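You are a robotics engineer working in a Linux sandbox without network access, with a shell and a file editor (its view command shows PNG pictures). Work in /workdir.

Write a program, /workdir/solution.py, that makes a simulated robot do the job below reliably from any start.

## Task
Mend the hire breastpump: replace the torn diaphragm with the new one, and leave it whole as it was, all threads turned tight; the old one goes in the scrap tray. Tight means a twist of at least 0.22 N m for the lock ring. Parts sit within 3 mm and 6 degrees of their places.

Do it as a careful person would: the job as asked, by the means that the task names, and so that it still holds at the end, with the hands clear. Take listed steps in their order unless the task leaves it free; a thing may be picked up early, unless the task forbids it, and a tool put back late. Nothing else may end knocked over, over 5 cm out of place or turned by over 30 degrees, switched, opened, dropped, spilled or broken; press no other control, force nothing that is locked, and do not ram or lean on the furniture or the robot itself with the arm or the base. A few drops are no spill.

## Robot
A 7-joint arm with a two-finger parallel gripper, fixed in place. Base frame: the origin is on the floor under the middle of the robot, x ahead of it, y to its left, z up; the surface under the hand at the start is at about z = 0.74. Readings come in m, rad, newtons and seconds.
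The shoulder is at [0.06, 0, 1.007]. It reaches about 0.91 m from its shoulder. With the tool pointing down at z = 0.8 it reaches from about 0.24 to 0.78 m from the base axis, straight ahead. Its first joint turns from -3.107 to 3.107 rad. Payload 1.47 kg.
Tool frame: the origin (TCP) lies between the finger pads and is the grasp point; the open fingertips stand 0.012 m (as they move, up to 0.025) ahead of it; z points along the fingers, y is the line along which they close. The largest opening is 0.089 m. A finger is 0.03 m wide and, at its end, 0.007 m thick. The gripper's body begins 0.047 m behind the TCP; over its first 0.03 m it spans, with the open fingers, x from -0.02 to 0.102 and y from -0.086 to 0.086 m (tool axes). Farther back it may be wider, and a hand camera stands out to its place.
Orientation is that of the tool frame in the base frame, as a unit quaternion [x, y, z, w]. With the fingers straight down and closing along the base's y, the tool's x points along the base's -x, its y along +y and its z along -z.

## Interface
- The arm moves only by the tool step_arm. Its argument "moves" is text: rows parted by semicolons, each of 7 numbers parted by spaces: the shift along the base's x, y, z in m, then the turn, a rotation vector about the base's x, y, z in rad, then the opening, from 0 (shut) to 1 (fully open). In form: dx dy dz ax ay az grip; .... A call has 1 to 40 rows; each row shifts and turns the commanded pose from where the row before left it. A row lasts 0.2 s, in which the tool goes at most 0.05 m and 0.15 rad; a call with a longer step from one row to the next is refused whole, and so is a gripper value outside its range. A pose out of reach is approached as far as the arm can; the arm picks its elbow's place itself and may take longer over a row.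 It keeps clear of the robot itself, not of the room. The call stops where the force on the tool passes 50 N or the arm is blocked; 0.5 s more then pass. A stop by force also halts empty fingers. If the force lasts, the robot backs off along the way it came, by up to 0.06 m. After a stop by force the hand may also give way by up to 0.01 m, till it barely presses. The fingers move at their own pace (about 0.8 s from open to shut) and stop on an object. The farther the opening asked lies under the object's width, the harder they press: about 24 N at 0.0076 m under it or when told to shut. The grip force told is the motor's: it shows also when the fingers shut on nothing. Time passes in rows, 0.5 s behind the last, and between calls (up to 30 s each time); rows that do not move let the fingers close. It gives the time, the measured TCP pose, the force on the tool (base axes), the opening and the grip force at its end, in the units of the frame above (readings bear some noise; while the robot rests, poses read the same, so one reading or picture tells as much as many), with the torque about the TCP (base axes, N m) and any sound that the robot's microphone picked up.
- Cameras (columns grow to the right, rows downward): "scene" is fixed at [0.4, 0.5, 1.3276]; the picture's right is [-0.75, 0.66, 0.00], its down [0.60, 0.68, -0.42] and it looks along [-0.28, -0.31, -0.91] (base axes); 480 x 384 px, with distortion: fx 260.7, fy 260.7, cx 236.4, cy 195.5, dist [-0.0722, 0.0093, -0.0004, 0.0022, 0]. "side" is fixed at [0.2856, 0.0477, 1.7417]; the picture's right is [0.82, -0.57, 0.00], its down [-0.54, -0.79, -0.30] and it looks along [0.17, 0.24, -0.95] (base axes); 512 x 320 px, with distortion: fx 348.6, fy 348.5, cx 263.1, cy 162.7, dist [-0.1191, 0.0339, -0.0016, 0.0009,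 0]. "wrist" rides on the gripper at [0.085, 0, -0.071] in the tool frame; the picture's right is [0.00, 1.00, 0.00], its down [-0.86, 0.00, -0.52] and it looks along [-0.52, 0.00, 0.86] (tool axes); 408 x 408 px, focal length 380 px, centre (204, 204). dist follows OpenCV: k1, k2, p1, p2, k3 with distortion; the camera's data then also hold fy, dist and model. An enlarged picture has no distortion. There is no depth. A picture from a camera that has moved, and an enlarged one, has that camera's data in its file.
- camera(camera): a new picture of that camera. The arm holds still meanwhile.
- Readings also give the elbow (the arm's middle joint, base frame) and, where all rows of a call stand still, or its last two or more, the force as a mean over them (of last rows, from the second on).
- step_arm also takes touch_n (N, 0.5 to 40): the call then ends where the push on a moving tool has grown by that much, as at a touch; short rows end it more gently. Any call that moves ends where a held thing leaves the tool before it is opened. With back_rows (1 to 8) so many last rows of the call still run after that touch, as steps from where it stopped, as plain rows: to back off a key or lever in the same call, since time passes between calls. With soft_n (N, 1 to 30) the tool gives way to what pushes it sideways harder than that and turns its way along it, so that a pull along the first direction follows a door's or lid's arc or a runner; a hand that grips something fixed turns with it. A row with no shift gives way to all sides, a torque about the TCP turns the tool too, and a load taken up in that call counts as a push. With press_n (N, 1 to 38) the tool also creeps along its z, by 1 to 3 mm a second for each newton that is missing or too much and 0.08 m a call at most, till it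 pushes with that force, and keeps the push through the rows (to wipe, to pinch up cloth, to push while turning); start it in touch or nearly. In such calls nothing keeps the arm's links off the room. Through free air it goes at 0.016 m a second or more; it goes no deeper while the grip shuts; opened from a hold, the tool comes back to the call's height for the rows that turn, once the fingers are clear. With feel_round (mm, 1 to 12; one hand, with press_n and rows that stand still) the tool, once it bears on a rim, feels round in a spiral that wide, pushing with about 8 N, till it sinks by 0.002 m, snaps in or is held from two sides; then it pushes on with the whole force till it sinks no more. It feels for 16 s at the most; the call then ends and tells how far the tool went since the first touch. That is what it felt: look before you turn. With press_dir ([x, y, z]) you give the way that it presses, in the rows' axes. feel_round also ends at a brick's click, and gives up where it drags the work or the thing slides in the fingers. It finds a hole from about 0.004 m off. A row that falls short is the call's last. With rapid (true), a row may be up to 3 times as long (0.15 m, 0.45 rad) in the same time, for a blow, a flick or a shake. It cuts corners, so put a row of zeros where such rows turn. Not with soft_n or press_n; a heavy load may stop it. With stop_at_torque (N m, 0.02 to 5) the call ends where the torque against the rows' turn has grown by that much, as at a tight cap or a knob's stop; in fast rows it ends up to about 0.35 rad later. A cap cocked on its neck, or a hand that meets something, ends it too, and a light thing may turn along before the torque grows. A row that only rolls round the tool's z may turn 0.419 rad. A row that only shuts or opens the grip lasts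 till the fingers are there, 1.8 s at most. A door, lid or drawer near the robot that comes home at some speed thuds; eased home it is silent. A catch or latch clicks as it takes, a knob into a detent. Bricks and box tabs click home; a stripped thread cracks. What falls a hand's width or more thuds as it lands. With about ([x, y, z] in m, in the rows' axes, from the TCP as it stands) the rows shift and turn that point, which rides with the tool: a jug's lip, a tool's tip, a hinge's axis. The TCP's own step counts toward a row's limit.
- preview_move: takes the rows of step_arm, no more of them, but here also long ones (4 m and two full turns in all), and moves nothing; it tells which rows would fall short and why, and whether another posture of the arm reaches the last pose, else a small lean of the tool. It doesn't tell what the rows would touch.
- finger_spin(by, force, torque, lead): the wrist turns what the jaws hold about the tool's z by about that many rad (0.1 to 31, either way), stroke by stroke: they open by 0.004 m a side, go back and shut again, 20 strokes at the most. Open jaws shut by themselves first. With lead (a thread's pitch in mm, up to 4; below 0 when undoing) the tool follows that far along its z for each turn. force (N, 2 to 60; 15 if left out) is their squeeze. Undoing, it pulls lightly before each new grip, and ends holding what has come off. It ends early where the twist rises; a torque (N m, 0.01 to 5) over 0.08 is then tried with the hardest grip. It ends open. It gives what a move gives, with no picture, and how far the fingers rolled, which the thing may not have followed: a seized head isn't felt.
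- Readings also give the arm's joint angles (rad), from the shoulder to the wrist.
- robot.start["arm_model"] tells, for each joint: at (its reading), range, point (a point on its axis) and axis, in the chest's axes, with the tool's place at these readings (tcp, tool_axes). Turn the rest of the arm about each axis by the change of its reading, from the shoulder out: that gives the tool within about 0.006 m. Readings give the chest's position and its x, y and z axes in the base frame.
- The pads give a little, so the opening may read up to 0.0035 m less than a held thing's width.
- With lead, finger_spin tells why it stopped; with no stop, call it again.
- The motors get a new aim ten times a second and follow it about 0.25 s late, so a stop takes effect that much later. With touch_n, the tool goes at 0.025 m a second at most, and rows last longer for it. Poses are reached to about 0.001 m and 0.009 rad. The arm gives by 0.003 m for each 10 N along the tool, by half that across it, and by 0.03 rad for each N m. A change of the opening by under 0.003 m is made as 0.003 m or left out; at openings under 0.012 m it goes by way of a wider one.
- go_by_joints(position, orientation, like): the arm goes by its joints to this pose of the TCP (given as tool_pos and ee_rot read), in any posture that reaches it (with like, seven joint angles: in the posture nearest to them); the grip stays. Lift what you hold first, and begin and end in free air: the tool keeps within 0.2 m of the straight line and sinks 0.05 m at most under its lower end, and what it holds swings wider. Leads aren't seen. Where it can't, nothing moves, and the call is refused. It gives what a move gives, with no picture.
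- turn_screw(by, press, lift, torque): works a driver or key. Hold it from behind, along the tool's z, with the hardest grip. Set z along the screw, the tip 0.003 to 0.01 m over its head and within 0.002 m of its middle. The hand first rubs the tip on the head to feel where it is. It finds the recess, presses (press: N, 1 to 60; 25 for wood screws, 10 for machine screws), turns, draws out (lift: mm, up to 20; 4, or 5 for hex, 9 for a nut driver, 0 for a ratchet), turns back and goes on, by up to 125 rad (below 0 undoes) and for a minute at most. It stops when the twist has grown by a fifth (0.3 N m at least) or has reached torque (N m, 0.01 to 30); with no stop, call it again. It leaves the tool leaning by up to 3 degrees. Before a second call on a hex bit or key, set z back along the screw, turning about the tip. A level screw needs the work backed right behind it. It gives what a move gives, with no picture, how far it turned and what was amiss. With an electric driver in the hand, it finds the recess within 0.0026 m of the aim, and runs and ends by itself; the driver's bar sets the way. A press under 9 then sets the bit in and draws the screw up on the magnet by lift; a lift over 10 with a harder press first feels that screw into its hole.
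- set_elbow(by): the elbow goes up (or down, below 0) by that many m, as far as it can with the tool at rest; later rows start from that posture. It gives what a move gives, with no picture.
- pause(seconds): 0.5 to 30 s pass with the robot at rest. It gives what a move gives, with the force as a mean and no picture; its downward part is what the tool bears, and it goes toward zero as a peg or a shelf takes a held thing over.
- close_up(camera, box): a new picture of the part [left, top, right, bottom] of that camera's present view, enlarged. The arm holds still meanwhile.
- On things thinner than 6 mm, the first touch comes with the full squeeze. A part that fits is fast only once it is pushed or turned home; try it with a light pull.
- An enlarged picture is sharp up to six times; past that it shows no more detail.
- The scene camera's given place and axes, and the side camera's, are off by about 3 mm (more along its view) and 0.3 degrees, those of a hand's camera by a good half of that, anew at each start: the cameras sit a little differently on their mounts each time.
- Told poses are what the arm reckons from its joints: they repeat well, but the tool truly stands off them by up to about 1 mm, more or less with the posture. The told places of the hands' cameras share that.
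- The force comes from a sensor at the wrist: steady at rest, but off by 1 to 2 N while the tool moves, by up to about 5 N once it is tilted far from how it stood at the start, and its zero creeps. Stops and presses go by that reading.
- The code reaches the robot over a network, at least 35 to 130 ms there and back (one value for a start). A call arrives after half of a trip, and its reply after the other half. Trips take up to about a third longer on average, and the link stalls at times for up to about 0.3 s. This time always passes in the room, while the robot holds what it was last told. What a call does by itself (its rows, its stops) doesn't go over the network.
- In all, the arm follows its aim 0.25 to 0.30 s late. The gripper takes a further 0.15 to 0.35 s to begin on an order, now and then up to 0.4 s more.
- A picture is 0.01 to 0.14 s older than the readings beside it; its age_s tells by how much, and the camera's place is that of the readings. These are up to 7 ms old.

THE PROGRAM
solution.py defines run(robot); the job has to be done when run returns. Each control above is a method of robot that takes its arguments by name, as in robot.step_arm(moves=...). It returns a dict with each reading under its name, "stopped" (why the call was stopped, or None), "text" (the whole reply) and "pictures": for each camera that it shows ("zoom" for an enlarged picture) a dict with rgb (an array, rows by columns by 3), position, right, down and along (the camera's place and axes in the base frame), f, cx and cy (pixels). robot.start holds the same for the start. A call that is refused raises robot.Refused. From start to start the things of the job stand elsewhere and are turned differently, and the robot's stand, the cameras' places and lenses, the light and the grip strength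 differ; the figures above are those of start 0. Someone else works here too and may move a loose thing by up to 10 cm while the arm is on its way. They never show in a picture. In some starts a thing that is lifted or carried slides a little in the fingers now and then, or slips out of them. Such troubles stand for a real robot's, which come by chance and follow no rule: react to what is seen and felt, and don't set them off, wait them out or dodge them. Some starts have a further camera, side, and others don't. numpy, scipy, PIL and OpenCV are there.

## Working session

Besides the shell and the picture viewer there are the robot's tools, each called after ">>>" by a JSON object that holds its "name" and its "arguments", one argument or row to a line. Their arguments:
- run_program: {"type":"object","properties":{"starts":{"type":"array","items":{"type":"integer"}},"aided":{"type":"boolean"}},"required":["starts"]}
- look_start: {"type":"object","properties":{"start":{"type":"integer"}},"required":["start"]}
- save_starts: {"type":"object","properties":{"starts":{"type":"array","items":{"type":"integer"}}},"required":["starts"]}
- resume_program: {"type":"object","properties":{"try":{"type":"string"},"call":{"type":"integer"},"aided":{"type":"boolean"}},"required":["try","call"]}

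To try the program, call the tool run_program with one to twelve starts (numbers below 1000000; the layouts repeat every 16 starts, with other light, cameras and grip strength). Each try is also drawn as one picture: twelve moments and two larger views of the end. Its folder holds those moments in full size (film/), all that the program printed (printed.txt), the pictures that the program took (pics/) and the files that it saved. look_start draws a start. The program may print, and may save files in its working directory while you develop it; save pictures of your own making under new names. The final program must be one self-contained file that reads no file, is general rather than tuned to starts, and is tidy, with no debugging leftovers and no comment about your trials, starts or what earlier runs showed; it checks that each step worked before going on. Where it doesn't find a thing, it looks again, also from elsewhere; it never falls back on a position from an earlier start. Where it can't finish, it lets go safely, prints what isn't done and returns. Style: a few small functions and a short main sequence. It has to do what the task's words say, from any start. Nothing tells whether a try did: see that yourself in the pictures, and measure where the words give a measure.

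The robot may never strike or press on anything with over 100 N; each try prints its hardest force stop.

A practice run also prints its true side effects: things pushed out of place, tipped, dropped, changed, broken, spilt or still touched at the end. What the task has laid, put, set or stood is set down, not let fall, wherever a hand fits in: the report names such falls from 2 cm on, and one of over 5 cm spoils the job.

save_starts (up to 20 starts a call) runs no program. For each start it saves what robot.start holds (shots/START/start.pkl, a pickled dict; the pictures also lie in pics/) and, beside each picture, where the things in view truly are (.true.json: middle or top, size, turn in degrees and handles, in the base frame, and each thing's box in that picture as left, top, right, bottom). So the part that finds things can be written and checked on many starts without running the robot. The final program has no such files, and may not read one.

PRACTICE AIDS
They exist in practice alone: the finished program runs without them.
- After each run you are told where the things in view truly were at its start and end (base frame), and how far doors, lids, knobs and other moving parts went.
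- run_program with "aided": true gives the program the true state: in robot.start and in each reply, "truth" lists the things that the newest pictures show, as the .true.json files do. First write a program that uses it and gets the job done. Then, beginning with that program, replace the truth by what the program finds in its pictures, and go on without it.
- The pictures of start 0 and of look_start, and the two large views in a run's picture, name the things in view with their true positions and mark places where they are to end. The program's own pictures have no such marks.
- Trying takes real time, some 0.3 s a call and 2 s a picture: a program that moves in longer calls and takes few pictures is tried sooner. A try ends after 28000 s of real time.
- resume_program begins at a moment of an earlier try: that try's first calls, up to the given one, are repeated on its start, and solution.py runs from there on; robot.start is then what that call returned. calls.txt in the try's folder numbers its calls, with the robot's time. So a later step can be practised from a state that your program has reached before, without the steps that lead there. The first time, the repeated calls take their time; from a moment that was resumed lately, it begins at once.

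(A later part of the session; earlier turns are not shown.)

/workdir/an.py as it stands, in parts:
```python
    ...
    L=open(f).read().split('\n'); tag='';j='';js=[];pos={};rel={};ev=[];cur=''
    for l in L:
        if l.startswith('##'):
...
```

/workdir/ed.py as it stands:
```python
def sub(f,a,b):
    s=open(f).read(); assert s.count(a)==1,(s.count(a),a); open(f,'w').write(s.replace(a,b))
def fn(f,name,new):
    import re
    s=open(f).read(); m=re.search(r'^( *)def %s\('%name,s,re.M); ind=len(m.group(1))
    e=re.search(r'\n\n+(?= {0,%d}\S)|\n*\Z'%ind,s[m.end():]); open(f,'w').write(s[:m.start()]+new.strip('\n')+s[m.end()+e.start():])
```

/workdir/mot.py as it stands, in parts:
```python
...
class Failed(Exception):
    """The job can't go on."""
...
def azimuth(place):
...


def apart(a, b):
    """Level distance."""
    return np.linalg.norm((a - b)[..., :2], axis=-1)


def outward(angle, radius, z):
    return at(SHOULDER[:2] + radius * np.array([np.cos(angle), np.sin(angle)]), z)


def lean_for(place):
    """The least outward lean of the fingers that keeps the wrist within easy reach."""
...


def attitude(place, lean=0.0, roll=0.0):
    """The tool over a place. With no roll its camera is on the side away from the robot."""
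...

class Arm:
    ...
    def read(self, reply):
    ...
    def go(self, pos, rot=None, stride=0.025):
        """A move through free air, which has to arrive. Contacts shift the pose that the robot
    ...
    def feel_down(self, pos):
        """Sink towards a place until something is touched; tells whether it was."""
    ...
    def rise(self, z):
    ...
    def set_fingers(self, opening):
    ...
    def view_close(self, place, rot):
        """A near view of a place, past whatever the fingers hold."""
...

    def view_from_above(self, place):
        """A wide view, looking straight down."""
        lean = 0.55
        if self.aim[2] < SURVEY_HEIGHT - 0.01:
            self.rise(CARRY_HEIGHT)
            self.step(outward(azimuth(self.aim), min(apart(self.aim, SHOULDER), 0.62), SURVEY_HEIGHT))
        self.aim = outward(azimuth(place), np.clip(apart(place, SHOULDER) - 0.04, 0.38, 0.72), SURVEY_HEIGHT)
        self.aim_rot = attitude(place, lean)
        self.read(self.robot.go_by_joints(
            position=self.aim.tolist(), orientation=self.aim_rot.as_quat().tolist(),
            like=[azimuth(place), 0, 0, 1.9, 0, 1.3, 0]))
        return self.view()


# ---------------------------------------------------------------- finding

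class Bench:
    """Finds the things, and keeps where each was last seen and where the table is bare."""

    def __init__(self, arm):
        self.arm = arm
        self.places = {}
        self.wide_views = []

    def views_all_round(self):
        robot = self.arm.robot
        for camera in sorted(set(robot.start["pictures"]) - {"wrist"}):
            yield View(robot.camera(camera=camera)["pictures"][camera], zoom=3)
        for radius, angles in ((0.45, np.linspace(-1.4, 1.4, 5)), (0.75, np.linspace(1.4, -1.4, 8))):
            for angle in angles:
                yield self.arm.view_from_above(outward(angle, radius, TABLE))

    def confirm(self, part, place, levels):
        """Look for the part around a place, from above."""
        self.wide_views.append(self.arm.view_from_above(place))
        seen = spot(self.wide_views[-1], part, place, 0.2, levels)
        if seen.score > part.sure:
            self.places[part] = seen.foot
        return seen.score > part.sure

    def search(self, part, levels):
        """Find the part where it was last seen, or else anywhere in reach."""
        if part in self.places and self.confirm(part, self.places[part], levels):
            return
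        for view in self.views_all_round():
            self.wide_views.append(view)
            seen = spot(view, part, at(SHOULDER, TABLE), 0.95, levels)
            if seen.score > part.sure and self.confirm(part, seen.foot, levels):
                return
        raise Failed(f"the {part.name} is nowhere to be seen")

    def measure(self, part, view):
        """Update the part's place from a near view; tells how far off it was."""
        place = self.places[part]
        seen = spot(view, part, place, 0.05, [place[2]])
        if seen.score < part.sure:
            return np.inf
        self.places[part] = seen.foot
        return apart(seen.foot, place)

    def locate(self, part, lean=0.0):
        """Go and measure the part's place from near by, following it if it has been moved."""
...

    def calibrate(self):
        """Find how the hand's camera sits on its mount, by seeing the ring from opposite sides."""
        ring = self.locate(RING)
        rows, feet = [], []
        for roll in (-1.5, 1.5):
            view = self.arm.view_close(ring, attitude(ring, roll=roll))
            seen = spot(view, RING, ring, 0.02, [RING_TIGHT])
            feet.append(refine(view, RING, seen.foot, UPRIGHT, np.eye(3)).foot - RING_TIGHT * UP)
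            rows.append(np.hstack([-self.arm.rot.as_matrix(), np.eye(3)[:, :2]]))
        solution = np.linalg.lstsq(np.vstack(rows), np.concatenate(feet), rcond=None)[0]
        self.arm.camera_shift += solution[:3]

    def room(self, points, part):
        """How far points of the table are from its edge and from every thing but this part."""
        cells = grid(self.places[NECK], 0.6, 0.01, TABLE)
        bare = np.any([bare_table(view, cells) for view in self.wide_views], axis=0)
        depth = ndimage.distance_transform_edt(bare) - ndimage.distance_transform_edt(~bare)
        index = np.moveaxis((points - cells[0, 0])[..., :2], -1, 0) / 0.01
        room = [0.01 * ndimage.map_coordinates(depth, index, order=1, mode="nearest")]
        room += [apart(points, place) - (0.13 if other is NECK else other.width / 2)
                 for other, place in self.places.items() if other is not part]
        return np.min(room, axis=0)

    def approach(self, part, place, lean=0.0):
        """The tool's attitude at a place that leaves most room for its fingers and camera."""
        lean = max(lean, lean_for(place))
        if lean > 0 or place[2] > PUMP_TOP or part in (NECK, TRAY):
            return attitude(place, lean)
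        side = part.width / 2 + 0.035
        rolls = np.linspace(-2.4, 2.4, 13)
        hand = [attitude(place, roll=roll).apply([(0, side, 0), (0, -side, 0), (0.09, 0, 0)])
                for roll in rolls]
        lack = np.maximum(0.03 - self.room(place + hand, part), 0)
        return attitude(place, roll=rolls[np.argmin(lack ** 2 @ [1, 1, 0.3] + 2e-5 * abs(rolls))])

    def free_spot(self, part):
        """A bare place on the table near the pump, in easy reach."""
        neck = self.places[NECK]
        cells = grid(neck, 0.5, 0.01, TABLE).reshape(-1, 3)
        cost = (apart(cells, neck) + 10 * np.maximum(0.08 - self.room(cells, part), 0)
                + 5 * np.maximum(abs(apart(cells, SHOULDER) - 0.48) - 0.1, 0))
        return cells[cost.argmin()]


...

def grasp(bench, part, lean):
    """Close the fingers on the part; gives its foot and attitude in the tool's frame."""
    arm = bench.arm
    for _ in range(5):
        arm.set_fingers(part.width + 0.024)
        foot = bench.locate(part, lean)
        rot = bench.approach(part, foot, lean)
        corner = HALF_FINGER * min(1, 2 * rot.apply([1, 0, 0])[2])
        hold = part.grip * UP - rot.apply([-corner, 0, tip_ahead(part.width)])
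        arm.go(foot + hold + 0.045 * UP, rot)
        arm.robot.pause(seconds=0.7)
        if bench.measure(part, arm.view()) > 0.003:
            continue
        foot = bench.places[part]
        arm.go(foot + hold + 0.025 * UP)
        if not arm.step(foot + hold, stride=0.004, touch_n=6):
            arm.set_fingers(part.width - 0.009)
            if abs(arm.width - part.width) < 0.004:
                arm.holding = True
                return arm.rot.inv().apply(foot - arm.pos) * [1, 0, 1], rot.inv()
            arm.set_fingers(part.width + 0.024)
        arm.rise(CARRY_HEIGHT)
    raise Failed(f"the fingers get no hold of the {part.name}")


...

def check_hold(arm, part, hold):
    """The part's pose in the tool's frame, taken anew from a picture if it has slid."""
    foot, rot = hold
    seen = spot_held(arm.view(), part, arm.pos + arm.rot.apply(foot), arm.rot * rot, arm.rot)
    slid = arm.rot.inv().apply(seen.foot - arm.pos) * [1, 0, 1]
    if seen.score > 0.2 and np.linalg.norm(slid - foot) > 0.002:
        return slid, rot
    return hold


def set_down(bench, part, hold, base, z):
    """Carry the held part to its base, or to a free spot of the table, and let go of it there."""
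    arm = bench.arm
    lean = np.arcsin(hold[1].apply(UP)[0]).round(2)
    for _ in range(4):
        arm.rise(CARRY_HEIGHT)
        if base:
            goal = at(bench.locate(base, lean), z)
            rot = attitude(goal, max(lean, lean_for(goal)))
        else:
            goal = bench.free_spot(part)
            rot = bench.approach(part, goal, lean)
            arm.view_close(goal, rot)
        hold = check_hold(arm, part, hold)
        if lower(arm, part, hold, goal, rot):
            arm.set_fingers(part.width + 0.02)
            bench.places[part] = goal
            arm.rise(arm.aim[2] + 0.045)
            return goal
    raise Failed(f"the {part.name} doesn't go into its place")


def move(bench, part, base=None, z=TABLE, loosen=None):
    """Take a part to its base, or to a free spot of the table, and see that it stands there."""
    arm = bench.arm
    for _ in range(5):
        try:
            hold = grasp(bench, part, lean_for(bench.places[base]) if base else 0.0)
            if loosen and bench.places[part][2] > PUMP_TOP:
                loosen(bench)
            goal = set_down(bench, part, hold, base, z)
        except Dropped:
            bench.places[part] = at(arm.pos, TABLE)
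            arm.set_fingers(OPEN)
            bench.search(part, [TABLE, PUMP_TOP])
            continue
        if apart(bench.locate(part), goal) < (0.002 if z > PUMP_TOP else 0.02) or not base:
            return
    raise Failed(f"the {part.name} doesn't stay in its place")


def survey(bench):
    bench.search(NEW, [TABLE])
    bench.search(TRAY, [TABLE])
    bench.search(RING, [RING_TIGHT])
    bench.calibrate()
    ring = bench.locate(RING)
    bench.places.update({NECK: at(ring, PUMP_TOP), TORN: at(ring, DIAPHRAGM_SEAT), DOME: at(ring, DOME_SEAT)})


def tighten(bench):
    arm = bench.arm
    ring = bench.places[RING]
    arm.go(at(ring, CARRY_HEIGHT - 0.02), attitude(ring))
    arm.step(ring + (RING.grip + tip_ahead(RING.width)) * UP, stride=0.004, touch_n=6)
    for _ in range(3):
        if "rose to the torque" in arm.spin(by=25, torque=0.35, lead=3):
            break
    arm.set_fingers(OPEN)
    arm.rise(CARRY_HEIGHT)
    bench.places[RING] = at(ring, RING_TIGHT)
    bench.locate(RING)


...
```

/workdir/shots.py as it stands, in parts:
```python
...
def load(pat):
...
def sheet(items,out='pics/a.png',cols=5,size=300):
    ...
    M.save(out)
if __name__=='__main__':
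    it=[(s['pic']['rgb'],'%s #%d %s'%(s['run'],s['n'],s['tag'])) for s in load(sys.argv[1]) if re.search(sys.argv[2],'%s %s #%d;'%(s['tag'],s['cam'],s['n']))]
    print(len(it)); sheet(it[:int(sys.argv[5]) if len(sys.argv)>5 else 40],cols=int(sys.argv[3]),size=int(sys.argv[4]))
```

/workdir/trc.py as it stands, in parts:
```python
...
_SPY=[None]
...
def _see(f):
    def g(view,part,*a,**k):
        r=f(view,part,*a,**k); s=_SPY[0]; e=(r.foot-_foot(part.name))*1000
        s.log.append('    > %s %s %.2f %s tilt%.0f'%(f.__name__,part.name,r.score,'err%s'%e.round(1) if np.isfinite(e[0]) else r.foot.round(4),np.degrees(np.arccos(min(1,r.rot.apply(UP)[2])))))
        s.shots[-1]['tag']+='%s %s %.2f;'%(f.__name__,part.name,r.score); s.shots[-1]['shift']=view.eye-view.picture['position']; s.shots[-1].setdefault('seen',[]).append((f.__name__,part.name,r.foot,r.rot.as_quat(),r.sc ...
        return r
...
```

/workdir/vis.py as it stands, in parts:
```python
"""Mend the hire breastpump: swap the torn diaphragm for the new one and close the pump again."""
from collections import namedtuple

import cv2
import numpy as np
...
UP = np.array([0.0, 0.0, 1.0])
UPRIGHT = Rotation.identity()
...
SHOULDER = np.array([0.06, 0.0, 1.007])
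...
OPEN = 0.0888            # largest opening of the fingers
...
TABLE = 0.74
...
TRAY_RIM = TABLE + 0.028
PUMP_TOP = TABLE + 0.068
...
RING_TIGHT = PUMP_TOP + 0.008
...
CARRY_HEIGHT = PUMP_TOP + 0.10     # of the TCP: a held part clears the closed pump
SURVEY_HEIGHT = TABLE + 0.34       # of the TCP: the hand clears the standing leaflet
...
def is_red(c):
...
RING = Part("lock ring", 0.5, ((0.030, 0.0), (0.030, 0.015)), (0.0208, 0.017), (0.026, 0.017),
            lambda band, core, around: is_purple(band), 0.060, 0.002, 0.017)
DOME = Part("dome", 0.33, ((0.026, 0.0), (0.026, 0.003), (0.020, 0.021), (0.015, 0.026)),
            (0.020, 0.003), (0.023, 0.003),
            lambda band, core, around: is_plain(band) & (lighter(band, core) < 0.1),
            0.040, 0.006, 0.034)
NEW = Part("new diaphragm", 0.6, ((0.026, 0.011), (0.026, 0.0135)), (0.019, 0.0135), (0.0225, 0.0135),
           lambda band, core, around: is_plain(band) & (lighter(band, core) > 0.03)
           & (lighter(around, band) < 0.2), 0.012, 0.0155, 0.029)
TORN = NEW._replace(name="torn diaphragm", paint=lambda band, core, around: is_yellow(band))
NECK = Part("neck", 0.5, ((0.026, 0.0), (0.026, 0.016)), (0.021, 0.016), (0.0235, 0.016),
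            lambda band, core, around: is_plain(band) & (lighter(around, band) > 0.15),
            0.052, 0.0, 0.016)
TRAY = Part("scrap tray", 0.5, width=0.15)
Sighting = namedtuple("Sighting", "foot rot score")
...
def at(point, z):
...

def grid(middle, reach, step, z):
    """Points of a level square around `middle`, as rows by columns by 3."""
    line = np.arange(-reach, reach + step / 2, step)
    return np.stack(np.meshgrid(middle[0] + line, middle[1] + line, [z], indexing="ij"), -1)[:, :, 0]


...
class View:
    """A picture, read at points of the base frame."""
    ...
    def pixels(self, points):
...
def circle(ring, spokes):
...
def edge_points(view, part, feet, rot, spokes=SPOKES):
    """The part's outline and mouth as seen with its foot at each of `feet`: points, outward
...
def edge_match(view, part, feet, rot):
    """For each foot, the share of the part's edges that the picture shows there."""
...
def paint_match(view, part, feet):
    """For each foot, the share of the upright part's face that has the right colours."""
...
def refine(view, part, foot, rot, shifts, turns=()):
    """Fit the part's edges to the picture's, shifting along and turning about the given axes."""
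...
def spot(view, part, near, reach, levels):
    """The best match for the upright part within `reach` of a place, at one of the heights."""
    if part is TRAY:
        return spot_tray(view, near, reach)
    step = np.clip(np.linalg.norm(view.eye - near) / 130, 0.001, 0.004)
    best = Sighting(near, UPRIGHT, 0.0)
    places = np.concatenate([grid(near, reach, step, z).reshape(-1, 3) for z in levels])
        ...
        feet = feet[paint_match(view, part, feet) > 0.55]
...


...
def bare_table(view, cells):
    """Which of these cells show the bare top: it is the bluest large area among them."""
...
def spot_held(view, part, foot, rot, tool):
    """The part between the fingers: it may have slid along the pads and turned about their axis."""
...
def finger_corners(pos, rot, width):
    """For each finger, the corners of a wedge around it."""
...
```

```bash
cd /workdir && sed -i "s/^    for l in L:$/    for l in L:\n        if l.startswith('    >'): continue/" an.py; python3 an.py '022*' 8; ./lg 022_start3 "^94 " 66 | sed 's/ j\[[^]]*\]//' | grep -v pause
```

```text
022_start12 j3 | slide#30 lock ring [-0.5  1.9 -0.6] t0
022_start3 j3 | slide#35 lock ring [ 0.1  0.6 -3.3] t1; DROP#98 after set_down new diaphragm neck; DROP#114 after set_down new diaphragm neck; moved#114 new diaphragm [-0.027  0.005 -0.128] t0 (set_down new diaphragm neck)
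022_start4 j3 | 
022_start5 j3 | 
    > spot new d .99 err[ .6 -.9  .5] tilt0
95  t182 [.5324,.0492,.8057] F[-.2,.4,.3] w.0359/0
96 {'touch_n': 6} t184 [.5323,.0498,.78] F[.0,.3,.4] w.0359/0
97  t186 [.5325,.0498,.7801] F[.2,.1,.5] w.0123/25
  new d [.533,.05,.755] tilt0 yaw-98 rel[ .2 -.5 25.1]
## set_down new d neck
98  t188 [.5328,.0495,.8897] F[.2,.2,.7] w.0021/0 STOP:stopped in row 10: the held thing left the tool; the commanded pose is now the measured one
  new d [.532,.05,.754] tilt0 yaw-106
99  t190 [.5327,.0495,.8895] F[.0,.1,.5] w.0883/0
100  t191 [.5327,.0495,.9087] F[.0,.5,.4] w.0883/0
101  t193 [.5324,.0495,1.0799] F[.1,.4,.2] w.0883/0
102 go_by_joints t195 [.4932,.046,1.0802] F[.7,.0,.6] w.0883/0
    > spot new d .99 err[ 1.  -1.2  .5] tilt0
## grasp new d
104  t197 [.493,.0462,1.0802] F[.2,.2,.7] w.0355/0
105  t199 [.5195,.0755,.8343] F[.0,-.2,.4] w.0355/0
    > spot new d .99 err[ .3 -1.1  .5] tilt0
107  t201 [.5335,.0482,.8256] F[.2,.1,.6] w.0355/0
    > spot new d .99 err[ .5 -.8  .5] tilt0
110  t203 [.5326,.049,.8056] F[.3,.1,.6] w.0355/0
111 {'touch_n': 6} t205 [.5325,.049,.7803] F[.2,.2,.7] w.0355/0
112  t206 [.5325,.049,.7802] F[.2,.1,.5] w.0120/20
## set_down new d neck
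113  t209 [.532,.0488,.9074] F[-.1,.0,.0] w.0120/21
  new d [.532,.049,.882] tilt0 yaw-106 rel[-.2 -.1 25.4]
114  t210 [.471,.0616,.9071] F[.2,.2,.6] w.0036/0 STOP:stopped in row 4: the held thing left the tool; the commanded pose is now the measured one ['heard: 
  new d [.505,.054,.754] tilt0 yaw-96
115  t212 [.4709,.0617,.9074] F[.1,.0,.3] w.0887/0
116  t214 [.4705,.0617,1.08] F[.1,-.2,.2] w.0887/0
117 go_by_joints t216 [.4353,.0563,1.0804] F[.4,.1,.3] w.0887/0
    > spot new d .99 err[.9 .3 .5] tilt0
## grasp new d
119  t218 [.4355,.0564,1.0805] F[.3,.2,.4] w.0359/0
120  t220 [.4772,.0624,.8342] F[.0,-.1,.4] w.0359/0
    > spot new d .99 err[ .3 -.3  .5] tilt0
122  t221 [.5053,.0535,.8252] F[.1,.3,.3] w.0359/0
    > spot new d .99 err[ 1.1 -.2  .5] tilt0
125  t224 [.5057,.0539,.8056] F[.1,.4,.4] w.0359/0
126 {'touch_n': 6} t226 [.5059,.0542,.7806] F[.5,.1,.4] w.0359/0
127  t227 [.5059,.0542,.7807] F[.3,.4,.3] w.0120/24
  new d [.506,.055,.755] tilt0 yaw-96 rel[-.1 -.7 25.7]
## set_down new d neck
128  t230 [.5059,.0541,.9085] F[.3,-.1,.3] w.0120/24
  new d [.506,.054,.882] tilt0 yaw-96 rel[ .3 -.  26.5]
129  t232 [.329,.0897,.9073] F[.3,-.1,.5] w.0120/24
  new d [.329,.09,.881] tilt0 yaw-62 rel[ .  -.2 26.3]
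130  t233 [.3297,.0899,.9033] F[.3,-.2,.4] w.0120/24
  new d [.329,.09,.877] tilt0 yaw-62 rel[-.7 -.2 26.3]
    > spot neck .91 err[1.  .1 . ] tilt0
    > spot_held new d .29 err[-1.6 -.9 -2.9] tilt1
## lower new d
133  t234 [.3603,.1003,.8968] F[.3,.1,.1] w.0120/23
  new d [.36,.1,.87] tilt1 yaw-62 rel[-.5  .1 26.8]
134 {'touch_n': 4} t238 [.3597,.0999,.8607] F[.1,.1,.4] w.0120/24 STOP:stopped in row 17: touch
  new d [.36,.1,.835] tilt1 yaw-62 rel[ .2 -.1 25.7]
135 {'press_n': 8,'feel_round': 3} t242 [.3564,.0991,.8536] F[-.1,.1,1.2] w.0120/24 STOP:stopped in row 1: it sank and bears again,or is held from two side
  new d [.356,.099,.828] tilt0 yaw-61 rel[-.4 -.1 25.6]
136  t243 [.3564,.0991,.8536] F[.4,-.1,.4] w.0319/0
137  t245 [.3565,.0991,.8984] F[.4,.2,.5] w.0319/0
138  t246 [.3291,.0894,.9071] F[.3,.2,.5] w.0319/0
    > spot new d .97 err[ .8 -.4 -.5] tilt0
## grasp dome
140  t247 [.3294,.0894,.9072] F[.4,.3,.4] w.0640/0
141  t250 [.4185,-.0852,.9076] F[.5,.4,.4] w.0640/0
```

```bash
cd /workdir && cat > ov.py <<'E'
# ov.py RUNGLOB REGEX cols size [max] [crop] : logged sightings drawn on their pictures
from vis import *
import shots,sys,re
P={p.name:p for p in(RING,DOME,NEW,TORN,NECK)}
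def view(s): return View(s['pic'],s.get('shift',0),finger_corners(np.array(s['pos']),Rotation.from_quat(s['rot']),s['w']) if s['cam']=='wrist' else ())
def draw(s,seen=None):
    v=view(s); im=cv2.resize(s['pic']['rgb'],None,fx=2,fy=2,interpolation=cv2.INTER_CUBIC)
    cv2.drawContours(im,cv2.findContours(1-cv2.resize(v.clear,None,fx=2,fy=2),cv2.RETR_LIST,cv2.CHAIN_APPROX_SIMPLE)[0],-1,(255,0,0),1)
    for f,n,foot,q,sc in s.get('seen',[]) if seen is None else seen:
        if n in P:
            for p in v.pixels(edge_points(v,P[n],foot[None],Rotation.from_quat(q))[0][0]): cv2.circle(im,tuple(np.round(p*2+.5).astype(int).tolist()),1,(0,255,0),-1)
    return im
if __name__=='__main__':
    S=[s for s in shots.load(sys.argv[1]) if re.search(sys.argv[2],'%s %s #%d;'%(s['tag'],s['cam'],s['n']))][:int(sys.argv[5]) if len(sys.argv)>5 else 30]
    shots.sheet([(draw(s)[300:,150:666] if len(sys.argv)>6 else draw(s),'%s #%d %s'%(s['run'],s['n'],s['tag'])) for s in S],cols=int(sys.argv[3]),size=int(sys.argv[4]))
E
python3 ov.py '022_start[34]' 'held (new|dome)' 3 516 9 crop
```

```text
(no output)
```

View /workdir/pics/a.png

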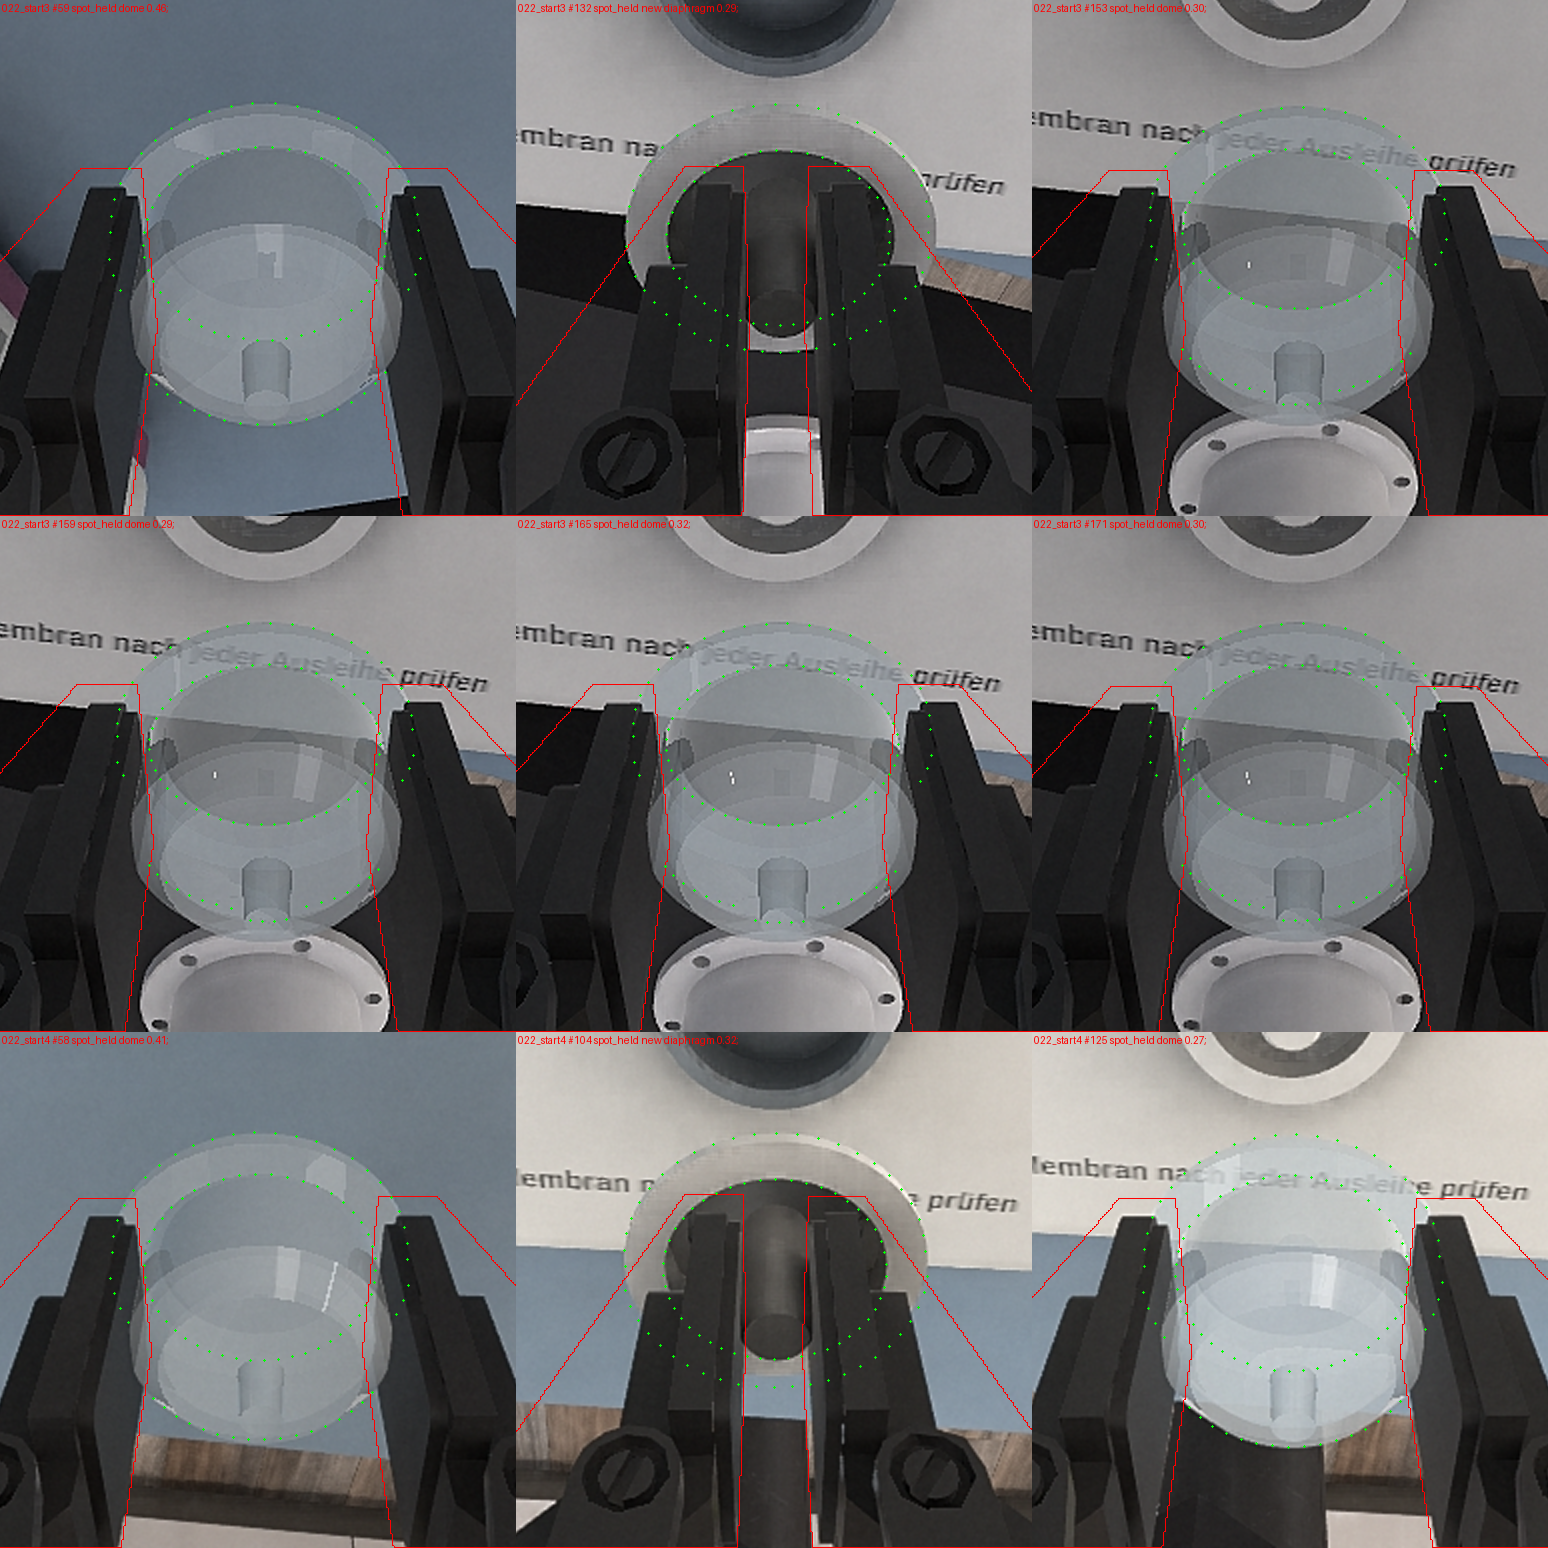

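```bash
cd /workdir && python3 an.py '01[23]*' 8 | cut -d'|' -f2 | grep -o "slide[^;]*" | tr '\n' ';' | cut -c1-1500; python3 - <<'E'
from ed import *
V='vis.py';M='mot.py'
fn(V,'spot','''
def matches(view, part, near, reach, levels):
    """Where the upright part shows within `reach` of a place, at one of the heights: best first."""
    if part is TRAY:
        yield from tray_matches(view, near, reach)
        return
    step = np.clip(np.linalg.norm(view.eye - near) / 130, 0.001, 0.004)
    feet = np.concatenate([grid(near, reach, step, z).reshape(-1, 3) for z in levels])
    feet = feet[in_batches(lambda some: paint_match(view, part, some), feet) > 0.45]
    scores = in_batches(lambda some: edge_match(view, part, some, UPRIGHT), feet)
    while scores.max(initial=0) > 0.8 * part.sure:
        foot = feet[scores.argmax()]
        scores[apart(feet, foot) < 0.03] = 0
        seen = refine(view, part, foot, UPRIGHT, np.eye(3)[:2])
        if seen.score > part.sure:
            yield seen


def spot(view, part, near, reach, levels):
    return next(matches(view, part, near, reach, levels), None)
''')
fn(V,'spot_tray','''
def tray_matches(view, near, reach):
    """The red patches that have the tray's length and width."""
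    cells = grid(near, reach + 0.08, 0.004, TRAY_RIM - 0.004)
    red = ndimage.binary_closing(is_red(view.read(view.colours, cells)), iterations=2)
    patches, count = ndimage.label(red)
    for label in range(1, count + 1):
        middle, sides, _ = cv2.minAreaRect(cells[patches == label][:, :2].astype(np.float32))
        score = 1 - abs(np.sort(sides) / (0.10, 0.12) - 1).sum()
        if score > TRAY.sure:
            yield Sighting(at(middle, TABLE), UPRIGHT, score)
''')
sub(V,'''def grid(''','''def apart(a, b):
    """Level distance."""
    return np.linalg.norm((a - b)[..., :2], axis=-1)


def in_batches(function, items):
    return np.concatenate([[]] + [function(items[i:i + 5000]) for i in range(0, len(items), 5000)])


def grid(''')
sub(M,'''def apart(a, b):
    """Level distance."""
    return np.linalg.norm((a - b)[..., :2], axis=-1)


''','')
fn(M,'view_from_above','''
    def view_from_above(self, place):
        """A wide view, with the camera looking straight down. The arm swings there in short arcs."""
        start, end = azimuth(self.aim), azimuth(place)
        if self.aim[2] < SURVEY_HEIGHT - 0.01:
            self.rise(CARRY_HEIGHT)
            self.step(outward(start, min(apart(self.aim, SHOULDER), 0.62), SURVEY_HEIGHT))
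        radius = np.clip(apart(place, SHOULDER) - 0.04, 0.38, 0.72)
        for angle in np.linspace(start, end, int(abs(end - start) / 0.8) + 2)[1:]:
            pos = outward(angle, radius, SURVEY_HEIGHT)
            rot = attitude(pos, lean=0.55)
            try:
                self.read(self.robot.go_by_joints(
                    position=pos.tolist(), orientation=rot.as_quat().tolist(),
                    like=[angle, 0, 0, 1.9, 0, 1.3, 0]))
                self.aim, self.aim_rot = pos, rot
            except self.robot.Refused:
                self.step(pos, rot)
        return self.view()
''')
sub(M,'''        self.wide_views = []
''','''        self.wide_views = []
        self.taken = []
''')
fn(M,'views_all_round','''
    def views_all_round(self):
        """New views from the fixed cameras, then from the hand, nearest places first."""
        robot, start = self.arm.robot, self.arm.pos
        for camera in sorted(set(robot.start["pictures"]) - {"wrist"}):
            yield View(robot.camera(camera=camera)["pictures"][camera], zoom=3)
        places = [outward(angle, radius, TABLE) for radius, count in ((0.45, 5), (0.75, 8))
                  for angle in np.linspace(-1.4, 1.4, count)]
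        for place in sorted(places, key=lambda place: apart(place, start)):
            yield self.arm.view_from_above(place)
''')
fn(M,'confirm','''
    def confirm(self, part, place, levels):
        """Look for the part around a place, from above; tells whether it is there."""
        self.wide_views.append(self.arm.view_from_above(place))
        seen = spot(self.wide_views[-1], part, place, 0.2, levels)
        if seen:
            self.note(part, seen.foot)
        return bool(seen)

    def note(self, part, foot):
        self.places[part] = foot
        if foot[2] > PUMP_TOP:
            self.places[NECK] = at(foot, PUMP_TOP)
''')
sub(M,'''            seen = spot(view, part, at(SHOULDER, TABLE), 0.95, levels)
            if seen.score > part.sure and self.confirm(part, seen.foot, levels):
                return
''','''            for seen in islice(matches(view, part, at(SHOULDER, TABLE), 0.95, levels), 3):
                if self.confirm(part, seen.foot, levels):
                    return
''')
sub(V,"import namedtuple\n","import namedtuple\nfrom itertools import islice\n")
sub(M,'''        if seen.score < part.sure:
            return np.inf
        self.places[part] = seen.foot
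''','''        if not seen:
            return np.inf
        self.note(part, seen.foot)
''')
fn(M,'calibrate','''
    def ring_misfit(self):
        """The shift of the hand's camera that would make views of the ring from opposite sides
        agree with each other and with the height of a tight ring."""
        ring = self.locate(RING)
        rows, feet = [], []
        for roll in (-1.5, 1.5):
            view = self.arm.view_close(ring, attitude(ring, roll=roll))
            seen = spot(view, RING, ring, 0.012, [RING_TIGHT])
            if not seen:
                return None
            feet.append(refine(view, RING, seen.foot, UPRIGHT, np.eye(3)).foot - RING_TIGHT * UP)
            rows.append(np.hstack([-self.arm.rot.as_matrix(), np.eye(3)[:, :2]]))
        return np.linalg.lstsq(np.vstack(rows), np.concatenate(feet), rcond=None)[0][:3]
''')
sub(M,'''        return np.min(room, axis=0)
''','''        return np.min(room + [apart(points, place) - 0.03 for place in self.taken], axis=0)
''')
fn(M,'free_spot','''
    def free_spot(self, part, lean):
        """Go to a place of the table that is seen to be bare, near the pump and in easy reach."""
        cells = grid(self.places[NECK], 0.5, 0.01, TABLE).reshape(-1, 3)
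        way = apart(cells, self.places[NECK]) + 5 * np.maximum(abs(apart(cells, SHOULDER) - 0.48), 0.1)
        for _ in range(6):
            place = cells[np.argmin(way - 10 * np.minimum(self.room(cells, part), 0.08))]
            view = self.arm.view_close(place, self.approach(part, place, lean))
            if bare_table(view, grid(place, 0.035, 0.005, TABLE)).mean() > 0.9:
                return place
            self.taken.append(place)
        raise Failed(f"there is no room on the table for the {part.name}")
''')
fn(M,'lower','''
def lower(arm, pos, rot, feel):
    """Sink until the held part bears on something, and if `feel`, work it round past a rim that
    stops it early. Tells how far above `pos` the tool ends."""
    arm.go(pos + 0.042 * UP, rot)
    arm.feel_down(pos - 0.012 * UP)
    for _ in range(2):
        if feel and 0.003 < arm.pos[2] - pos[2] < 0.02:
            arm.step(arm.aim, press_n=8, feel_round=3)
    return arm.pos[2] - pos[2]
''')
fn(M,'check_hold','''
def check_ring_hold(arm, hold):
    """How the ring sits in the fingers, taken anew from a picture if it has slid."""
    upright = arm.rot * Rotation.from_rotvec([0, np.pi - hold.lean, 0])
    seen = spot_held(arm.view(), RING, arm.pos + arm.rot.apply(hold.foot), upright, arm.rot)
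    foot, axis = arm.rot.inv().apply([seen.foot - arm.pos, seen.rot.apply(UP)])
    now = Hold(foot * [1, 0, 1], np.arcsin(axis[0]))
    slid = np.linalg.norm(now.foot - hold.foot) > 0.002 or abs(now.lean - hold.lean) > 0.07
    return now if slid and seen.score > RING.sure else hold
''')
fn(M,'set_down','''
def set_down(bench, part, hold, base, z):
    """Carry the held part to its base, or to a free spot of the table, and let go of it there."""
    arm = bench.arm
    for attempt in range(5):
        arm.rise(CARRY_HEIGHT)
        goal = at(bench.locate(base, hold.lean), z) if base else bench.free_spot(part, hold.lean)
        if part is RING:
            hold = check_ring_hold(arm, hold)
        rot = attitude(goal, hold.lean) if z > PUMP_TOP else bench.approach(base or part, goal, hold.lean)
        gap = lower(arm, goal - rot.apply(hold.foot), rot, feel=base in (NECK, DOME))
        # A second look rules out that the base has moved; then the part has slid in the fingers.
        if abs(gap) < (0.011 if attempt and part is not RING else 0.0035):
            arm.set_fingers(part.width + 0.02)
            bench.places[part] = goal
            arm.rise(arm.aim[2] + 0.045)
            return goal
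    raise Failed(f"the {part.name} doesn't go into its place")
''')
sub(M,"return arm.rot.inv().apply(foot - arm.pos) * [1, 0, 1], rot.inv()","return Hold(arm.rot.inv().apply(foot - arm.pos) * [1, 0, 1], np.arcsin(rot.apply([1, 0, 0])[2]))")
sub(M,'''def grasp(''','''# How a part sits in the fingers: its foot in the tool's frame, and the lean that holds it upright.
Hold = namedtuple("Hold", "foot lean")


def grasp(''')
sub(M,"if lean > 0 or place","if lean > 0.01 or place")
fn(M,'move','''
def move(bench, part, base=None, z=TABLE, loosen=None):
    """Take a part to its base, or to a free spot of the table, and see that it stands there."""
    arm = bench.arm
    for _ in range(8):
        try:
            hold = grasp(bench, part, lean_for(bench.places[base]) if base else 0.0)
            if loosen:
                loosen(bench)
                loosen = None
            goal = set_down(bench, part, hold, base, z)
        except Dropped:
            levels = {TABLE, PUMP_TOP, z, bench.places[part][2]}
            bench.places[part] = at(arm.pos, TABLE)
            arm.set_fingers(OPEN)
            bench.search(part, levels)
            continue
        foot = bench.locate(part)
        if not base or apart(foot, bench.locate(TRAY)) < 0.03 if base in (None, TRAY) else apart(foot, goal) < 0.0018:
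            return
    raise Failed(f"the {part.name} doesn't stay in its place")
''')
sub(M,"    bench.calibrate()\n","    bench.arm.camera_shift = bench.ring_misfit()\n")
sub(M,'''    bench.places[RING] = at(ring, RING_TIGHT)
    bench.locate(RING)
''','''    bench.places[RING] = at(ring, RING_TIGHT)
    print(bench.ring_misfit())
''')
sub('trc.py',"r=f(view,part,*a,**k); s=_SPY[0];","r=f(view,part,*a,**k); s=_SPY[0]\n        if r is None: s.log.append('    > %s %s NONE'%(f.__name__,part.name)); s.shots[-1]['tag']+='NONE %s;'%part.name; return r\n       ")
sub('sm',"        elif 'feel_round'","        elif l.endswith('NONE'): o.append('NONE')\n        elif 'feel_round'")
E
./mk
```

```text
slide#138 lock ring [ 0.5  0.  -5. ] t0;slide#53 torn diaphragm [-1.   5.9 -7.5] t0;slide#113 pump dome [ 0.6 -0.1 -2.5] t22;slide#113 torn diaphragm [ 6.3 -0.1  1.5] t23;slide#139 pump dome [-0.2 -0.7  2.2] t18;slide#49 torn diaphragm [ 0.5 -0.4 -4.1] t0;slide#65 pump dome [ 0.8 -0.6  3.1] t4;slide#90 pump dome [-1.1 -2.4 -0.2] t3;slide#122 pump dome [ 0.4  0.1 -3.8] t0;slide#13 lock ring [ 0.9 -0.7 -5.3] t1;slide#38 pump dome [-0.4 -0.3 -3.1] t0;slide#167 pump dome [ 2.7  0.  -0.8] t28;slide#167 torn diaphragm [ 2.6  0.  -0.8] t28;slide#52 torn diaphragm [ 0.1 -0.1 -3.9] t0;slide#82 pump dome [-0.6 -0.8  4.1] t1;slide#110 new diaphragm [-0.8  0.2  3. ] t0;slide#126 pump dome [-0.5  3.1 17.5] t40;slide#48 torn diaphragm [-0.3  0.5 -4.4] t0;
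```

>>> {"name": "run_program", "arguments": {
  "starts": [3,5,0,1,7,8],
  "aided": true
}}

```text
start 3: the program ran to its end; ended at 141 s after 60 calls; force stops 0; side effects: hp ring is still touched; picture: runs/023_start3/film.png
truly, at the start (base frame, m): hire breastpump middle [0.345, 0.097, 0.782], turned -80.0 degrees; new diaphragm middle [0.532, 0.05, 0.754], turned -98.0 degrees; pump dome middle [0.357, 0.099, 0.843], turned -80.0 degrees; lock ring middle [0.357, 0.099, 0.824], turned -80.0 degrees; torn diaphragm middle [0.357, 0.099, 0.827], turned -80.0 degrees; scrap top [0.55, -0.31, 0.744], turned -90.0 degrees; scrap tray middle [0.55, -0.31, 0.754], turned -90.0 degrees; leaflet middle [0.687, -0.005, 0.873], turned -89.0 degrees
truly, at the end (base frame, m): hire breastpump middle [0.345, 0.097, 0.782], turned -80.0 degrees; new diaphragm middle [0.532, 0.05, 0.754], turned -98.0 degrees; pump dome middle [0.357, 0.099, 0.844], turned -79.0 degrees; lock ring middle [0.358, 0.31, 0.755], turned 125.0 degrees; torn diaphragm middle [0.357, 0.099, 0.828], turned -79.0 degrees; scrap top [0.55, -0.31, 0.744], turned -90.0 degrees
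Stopped: the lock ring doesn't go into its place. Not done: take off the lock ring, take off the dome, scrap the torn diaphragm, seat the new diaphragm, put the dome back, put the lock ring back, tighten the lock ring

start 5: the program ran to its end; ended at 431 s after 183 calls; force stops 1, the hardest at 50 N; side effects: none; picture: runs/023_start5/film.png
truly, at the start (base frame, m): hire breastpump middle [0.505, 0.099, 0.782], turned -134.0 degrees; new diaphragm middle [0.819, 0.355, 0.754], turned 142.0 degrees; pump dome middle [0.514, 0.09, 0.843], turned -134.0 degrees; lock ring middle [0.514, 0.09, 0.824], turned -134.0 degrees; torn diaphragm middle [0.514, 0.09, 0.827], turned -134.0 degrees; scrap top [0.65, -0.26, 0.744], turned -90.0 degrees; scrap tray middle [0.65, -0.26, 0.754], turned -90.0 degrees
truly, at the end (base frame, m): hire breastpump middle [0.505, 0.099, 0.782], turned -134.0 degrees; new diaphragm middle [0.514, 0.09, 0.827], turned 128.0 degrees; pump dome middle [0.514, 0.091, 0.843], turned 98.0 degrees; lock ring middle [0.514, 0.091, 0.824], turned -147.0 degrees; torn diaphragm middle [0.648, -0.26, 0.758], turned -165.0 degrees; scrap top [0.65, -0.26, 0.744], turned -90.0 degrees; leaflet middle [0.874, -0.033, 0.873], turned -80.0 degrees; scrap tray middle [0.65, -0.26, 0.754], turned -90.0 degrees
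[-7.93482963e-05 -1.48183171e-06  1.03534355e-04]
The pump is mended.

start 0: the program ran to its end; ended at 384 s after 167 calls; force stops 0; side effects: none; picture: runs/023_start0/film.png
truly, at the start (base frame, m): hire breastpump middle [0.267, 0.35, 0.782], turned -74.0 degrees; new diaphragm middle [0.32, 0.581, 0.754], turned -122.0 degrees; pump dome middle [0.279, 0.353, 0.843], turned -74.0 degrees; lock ring middle [0.279, 0.353, 0.824], turned -74.0 degrees; torn diaphragm middle [0.279, 0.353, 0.827], turned -74.0 degrees; scrap top [0.46, 0.206, 0.744], turned 72.0 degrees; scrap tray middle [0.46, 0.206, 0.754], turned 72.0 degrees
truly, at the end (base frame, m): hire breastpump middle [0.266, 0.349, 0.782], turned -74.0 degrees; new diaphragm middle [0.278, 0.352, 0.827], turned 162.0 degrees; pump dome middle [0.278, 0.352, 0.843], turned -74.0 degrees; lock ring middle [0.278, 0.353, 0.824], turned -82.0 degrees; torn diaphragm middle [0.459, 0.207, 0.758], turned -106.0 degrees; scrap top [0.46, 0.207, 0.744], turned 72.0 degrees; scrap tray middle [0.46, 0.207, 0.754], turned 72.0 degrees; leaflet middle [0.635, 0.463, 0.873], turned -25.0 degrees
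[ 1.82081080e-04 -6.95014337e-05 -2.46644339e-04]
The pump is mended.

start 1: the program ran to its end; ended at 364 s after 165 calls; force stops 0; side effects: none; picture: runs/023_start1/film.png
truly, at the start (base frame, m): hire breastpump middle [0.337, 0.351, 0.782], turned -80.0 degrees; new diaphragm middle [0.138, 0.738, 0.754], turned -32.0 degrees; pump dome middle [0.348, 0.353, 0.843], turned -80.0 degrees; lock ring middle [0.348, 0.353, 0.824], turned -80.0 degrees; torn diaphragm middle [0.348, 0.353, 0.827], turned -80.0 degrees; scrap top [0.608, 0.24, 0.744], turned -45.0 degrees
truly, at the end (base frame, m): hire breastpump middle [0.337, 0.351, 0.782], turned -80.0 degrees; new diaphragm middle [0.348, 0.353, 0.827], turned -65.0 degrees; pump dome middle [0.349, 0.353, 0.843], turned 37.0 degrees; lock ring middle [0.348, 0.353, 0.824], turned -86.0 degrees; torn diaphragm middle [0.608, 0.24, 0.758], turned -107.0 degrees; scrap top [0.608, 0.24, 0.744], turned -45.0 degrees; leaflet middle [0.639, 0.507, 0.873], turned -44.0 degrees; scrap tray middle [0.608, 0.24, 0.754], turned -45.0 degrees
[ 5.47382901e-04 -1.09438648e-05 -4.36230377e-04]
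The pump is mended.

start 7: the program ran to its end; ended at 469 s after 213 calls; force stops 0; side effects: none; picture: runs/023_start7/film.png
truly, at the start (base frame, m): hire breastpump middle [0.44, 0.005, 0.782], turned -33.0 degrees; new diaphragm middle [0.729, 0.263, 0.754], turned -160.0 degrees; pump dome middle [0.446, 0.015, 0.843], turned -33.0 degrees; lock ring middle [0.446, 0.015, 0.824], turned -33.0 degrees; torn diaphragm middle [0.446, 0.015, 0.827], turned -33.0 degrees; scrap top [0.55, -0.36, 0.744], turned -90.0 degrees
truly, at the end (base frame, m): hire breastpump middle [0.429, 0.005, 0.782], turned -31.0 degrees; new diaphragm middle [0.435, 0.014, 0.827], turned 172.0 degrees; pump dome middle [0.435, 0.014, 0.843], turned -27.0 degrees; lock ring middle [0.435, 0.015, 0.824], turned -39.0 degrees; torn diaphragm middle [0.55, -0.36, 0.758], turned -72.0 degrees; scrap top [0.55, -0.36, 0.744], turned -90.0 degrees; leaflet middle [0.769, -0.142, 0.873], turned -102.0 degrees
[-5.03837694e-05  2.97895839e-04 -1.38787567e-04]
The pump is mended.

start 8: the program ran to its end; ended at 378 s after 172 calls; force stops 1, the hardest at 50 N; side effects: none; picture: runs/023_start8/film.png
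truly, at the start (base frame, m): hire breastpump middle [0.476, 0.207, 0.782], turned -54.0 degrees; new diaphragm middle [0.278, 0.381, 0.754], turned 11.0 degrees; pump dome middle [0.486, 0.214, 0.843], turned -54.0 degrees; lock ring middle [0.486, 0.214, 0.824], turned -54.0 degrees; torn diaphragm middle [0.486, 0.214, 0.827], turned -54.0 degrees; scrap top [0.714, 0.134, 0.744], turned -45.0 degrees
truly, at the end (base frame, m): hire breastpump middle [0.476, 0.206, 0.782], turned -54.0 degrees; new diaphragm middle [0.486, 0.213, 0.827], turned -27.0 degrees; pump dome middle [0.486, 0.213, 0.843], turned -51.0 degrees; lock ring middle [0.486, 0.213, 0.824], turned -68.0 degrees; torn diaphragm middle [0.713, 0.135, 0.758], turned -77.0 degrees; scrap top [0.714, 0.134, 0.744], turned -45.0 degrees; scrap tray middle [0.714, 0.134, 0.754], turned -45.0 degrees; leaflet middle [0.744, 0.394, 0.873], turned -40.0 degrees
[-8.34663366e-05  2.00479308e-04  5.10778988e-05]
The pump is mended.
```

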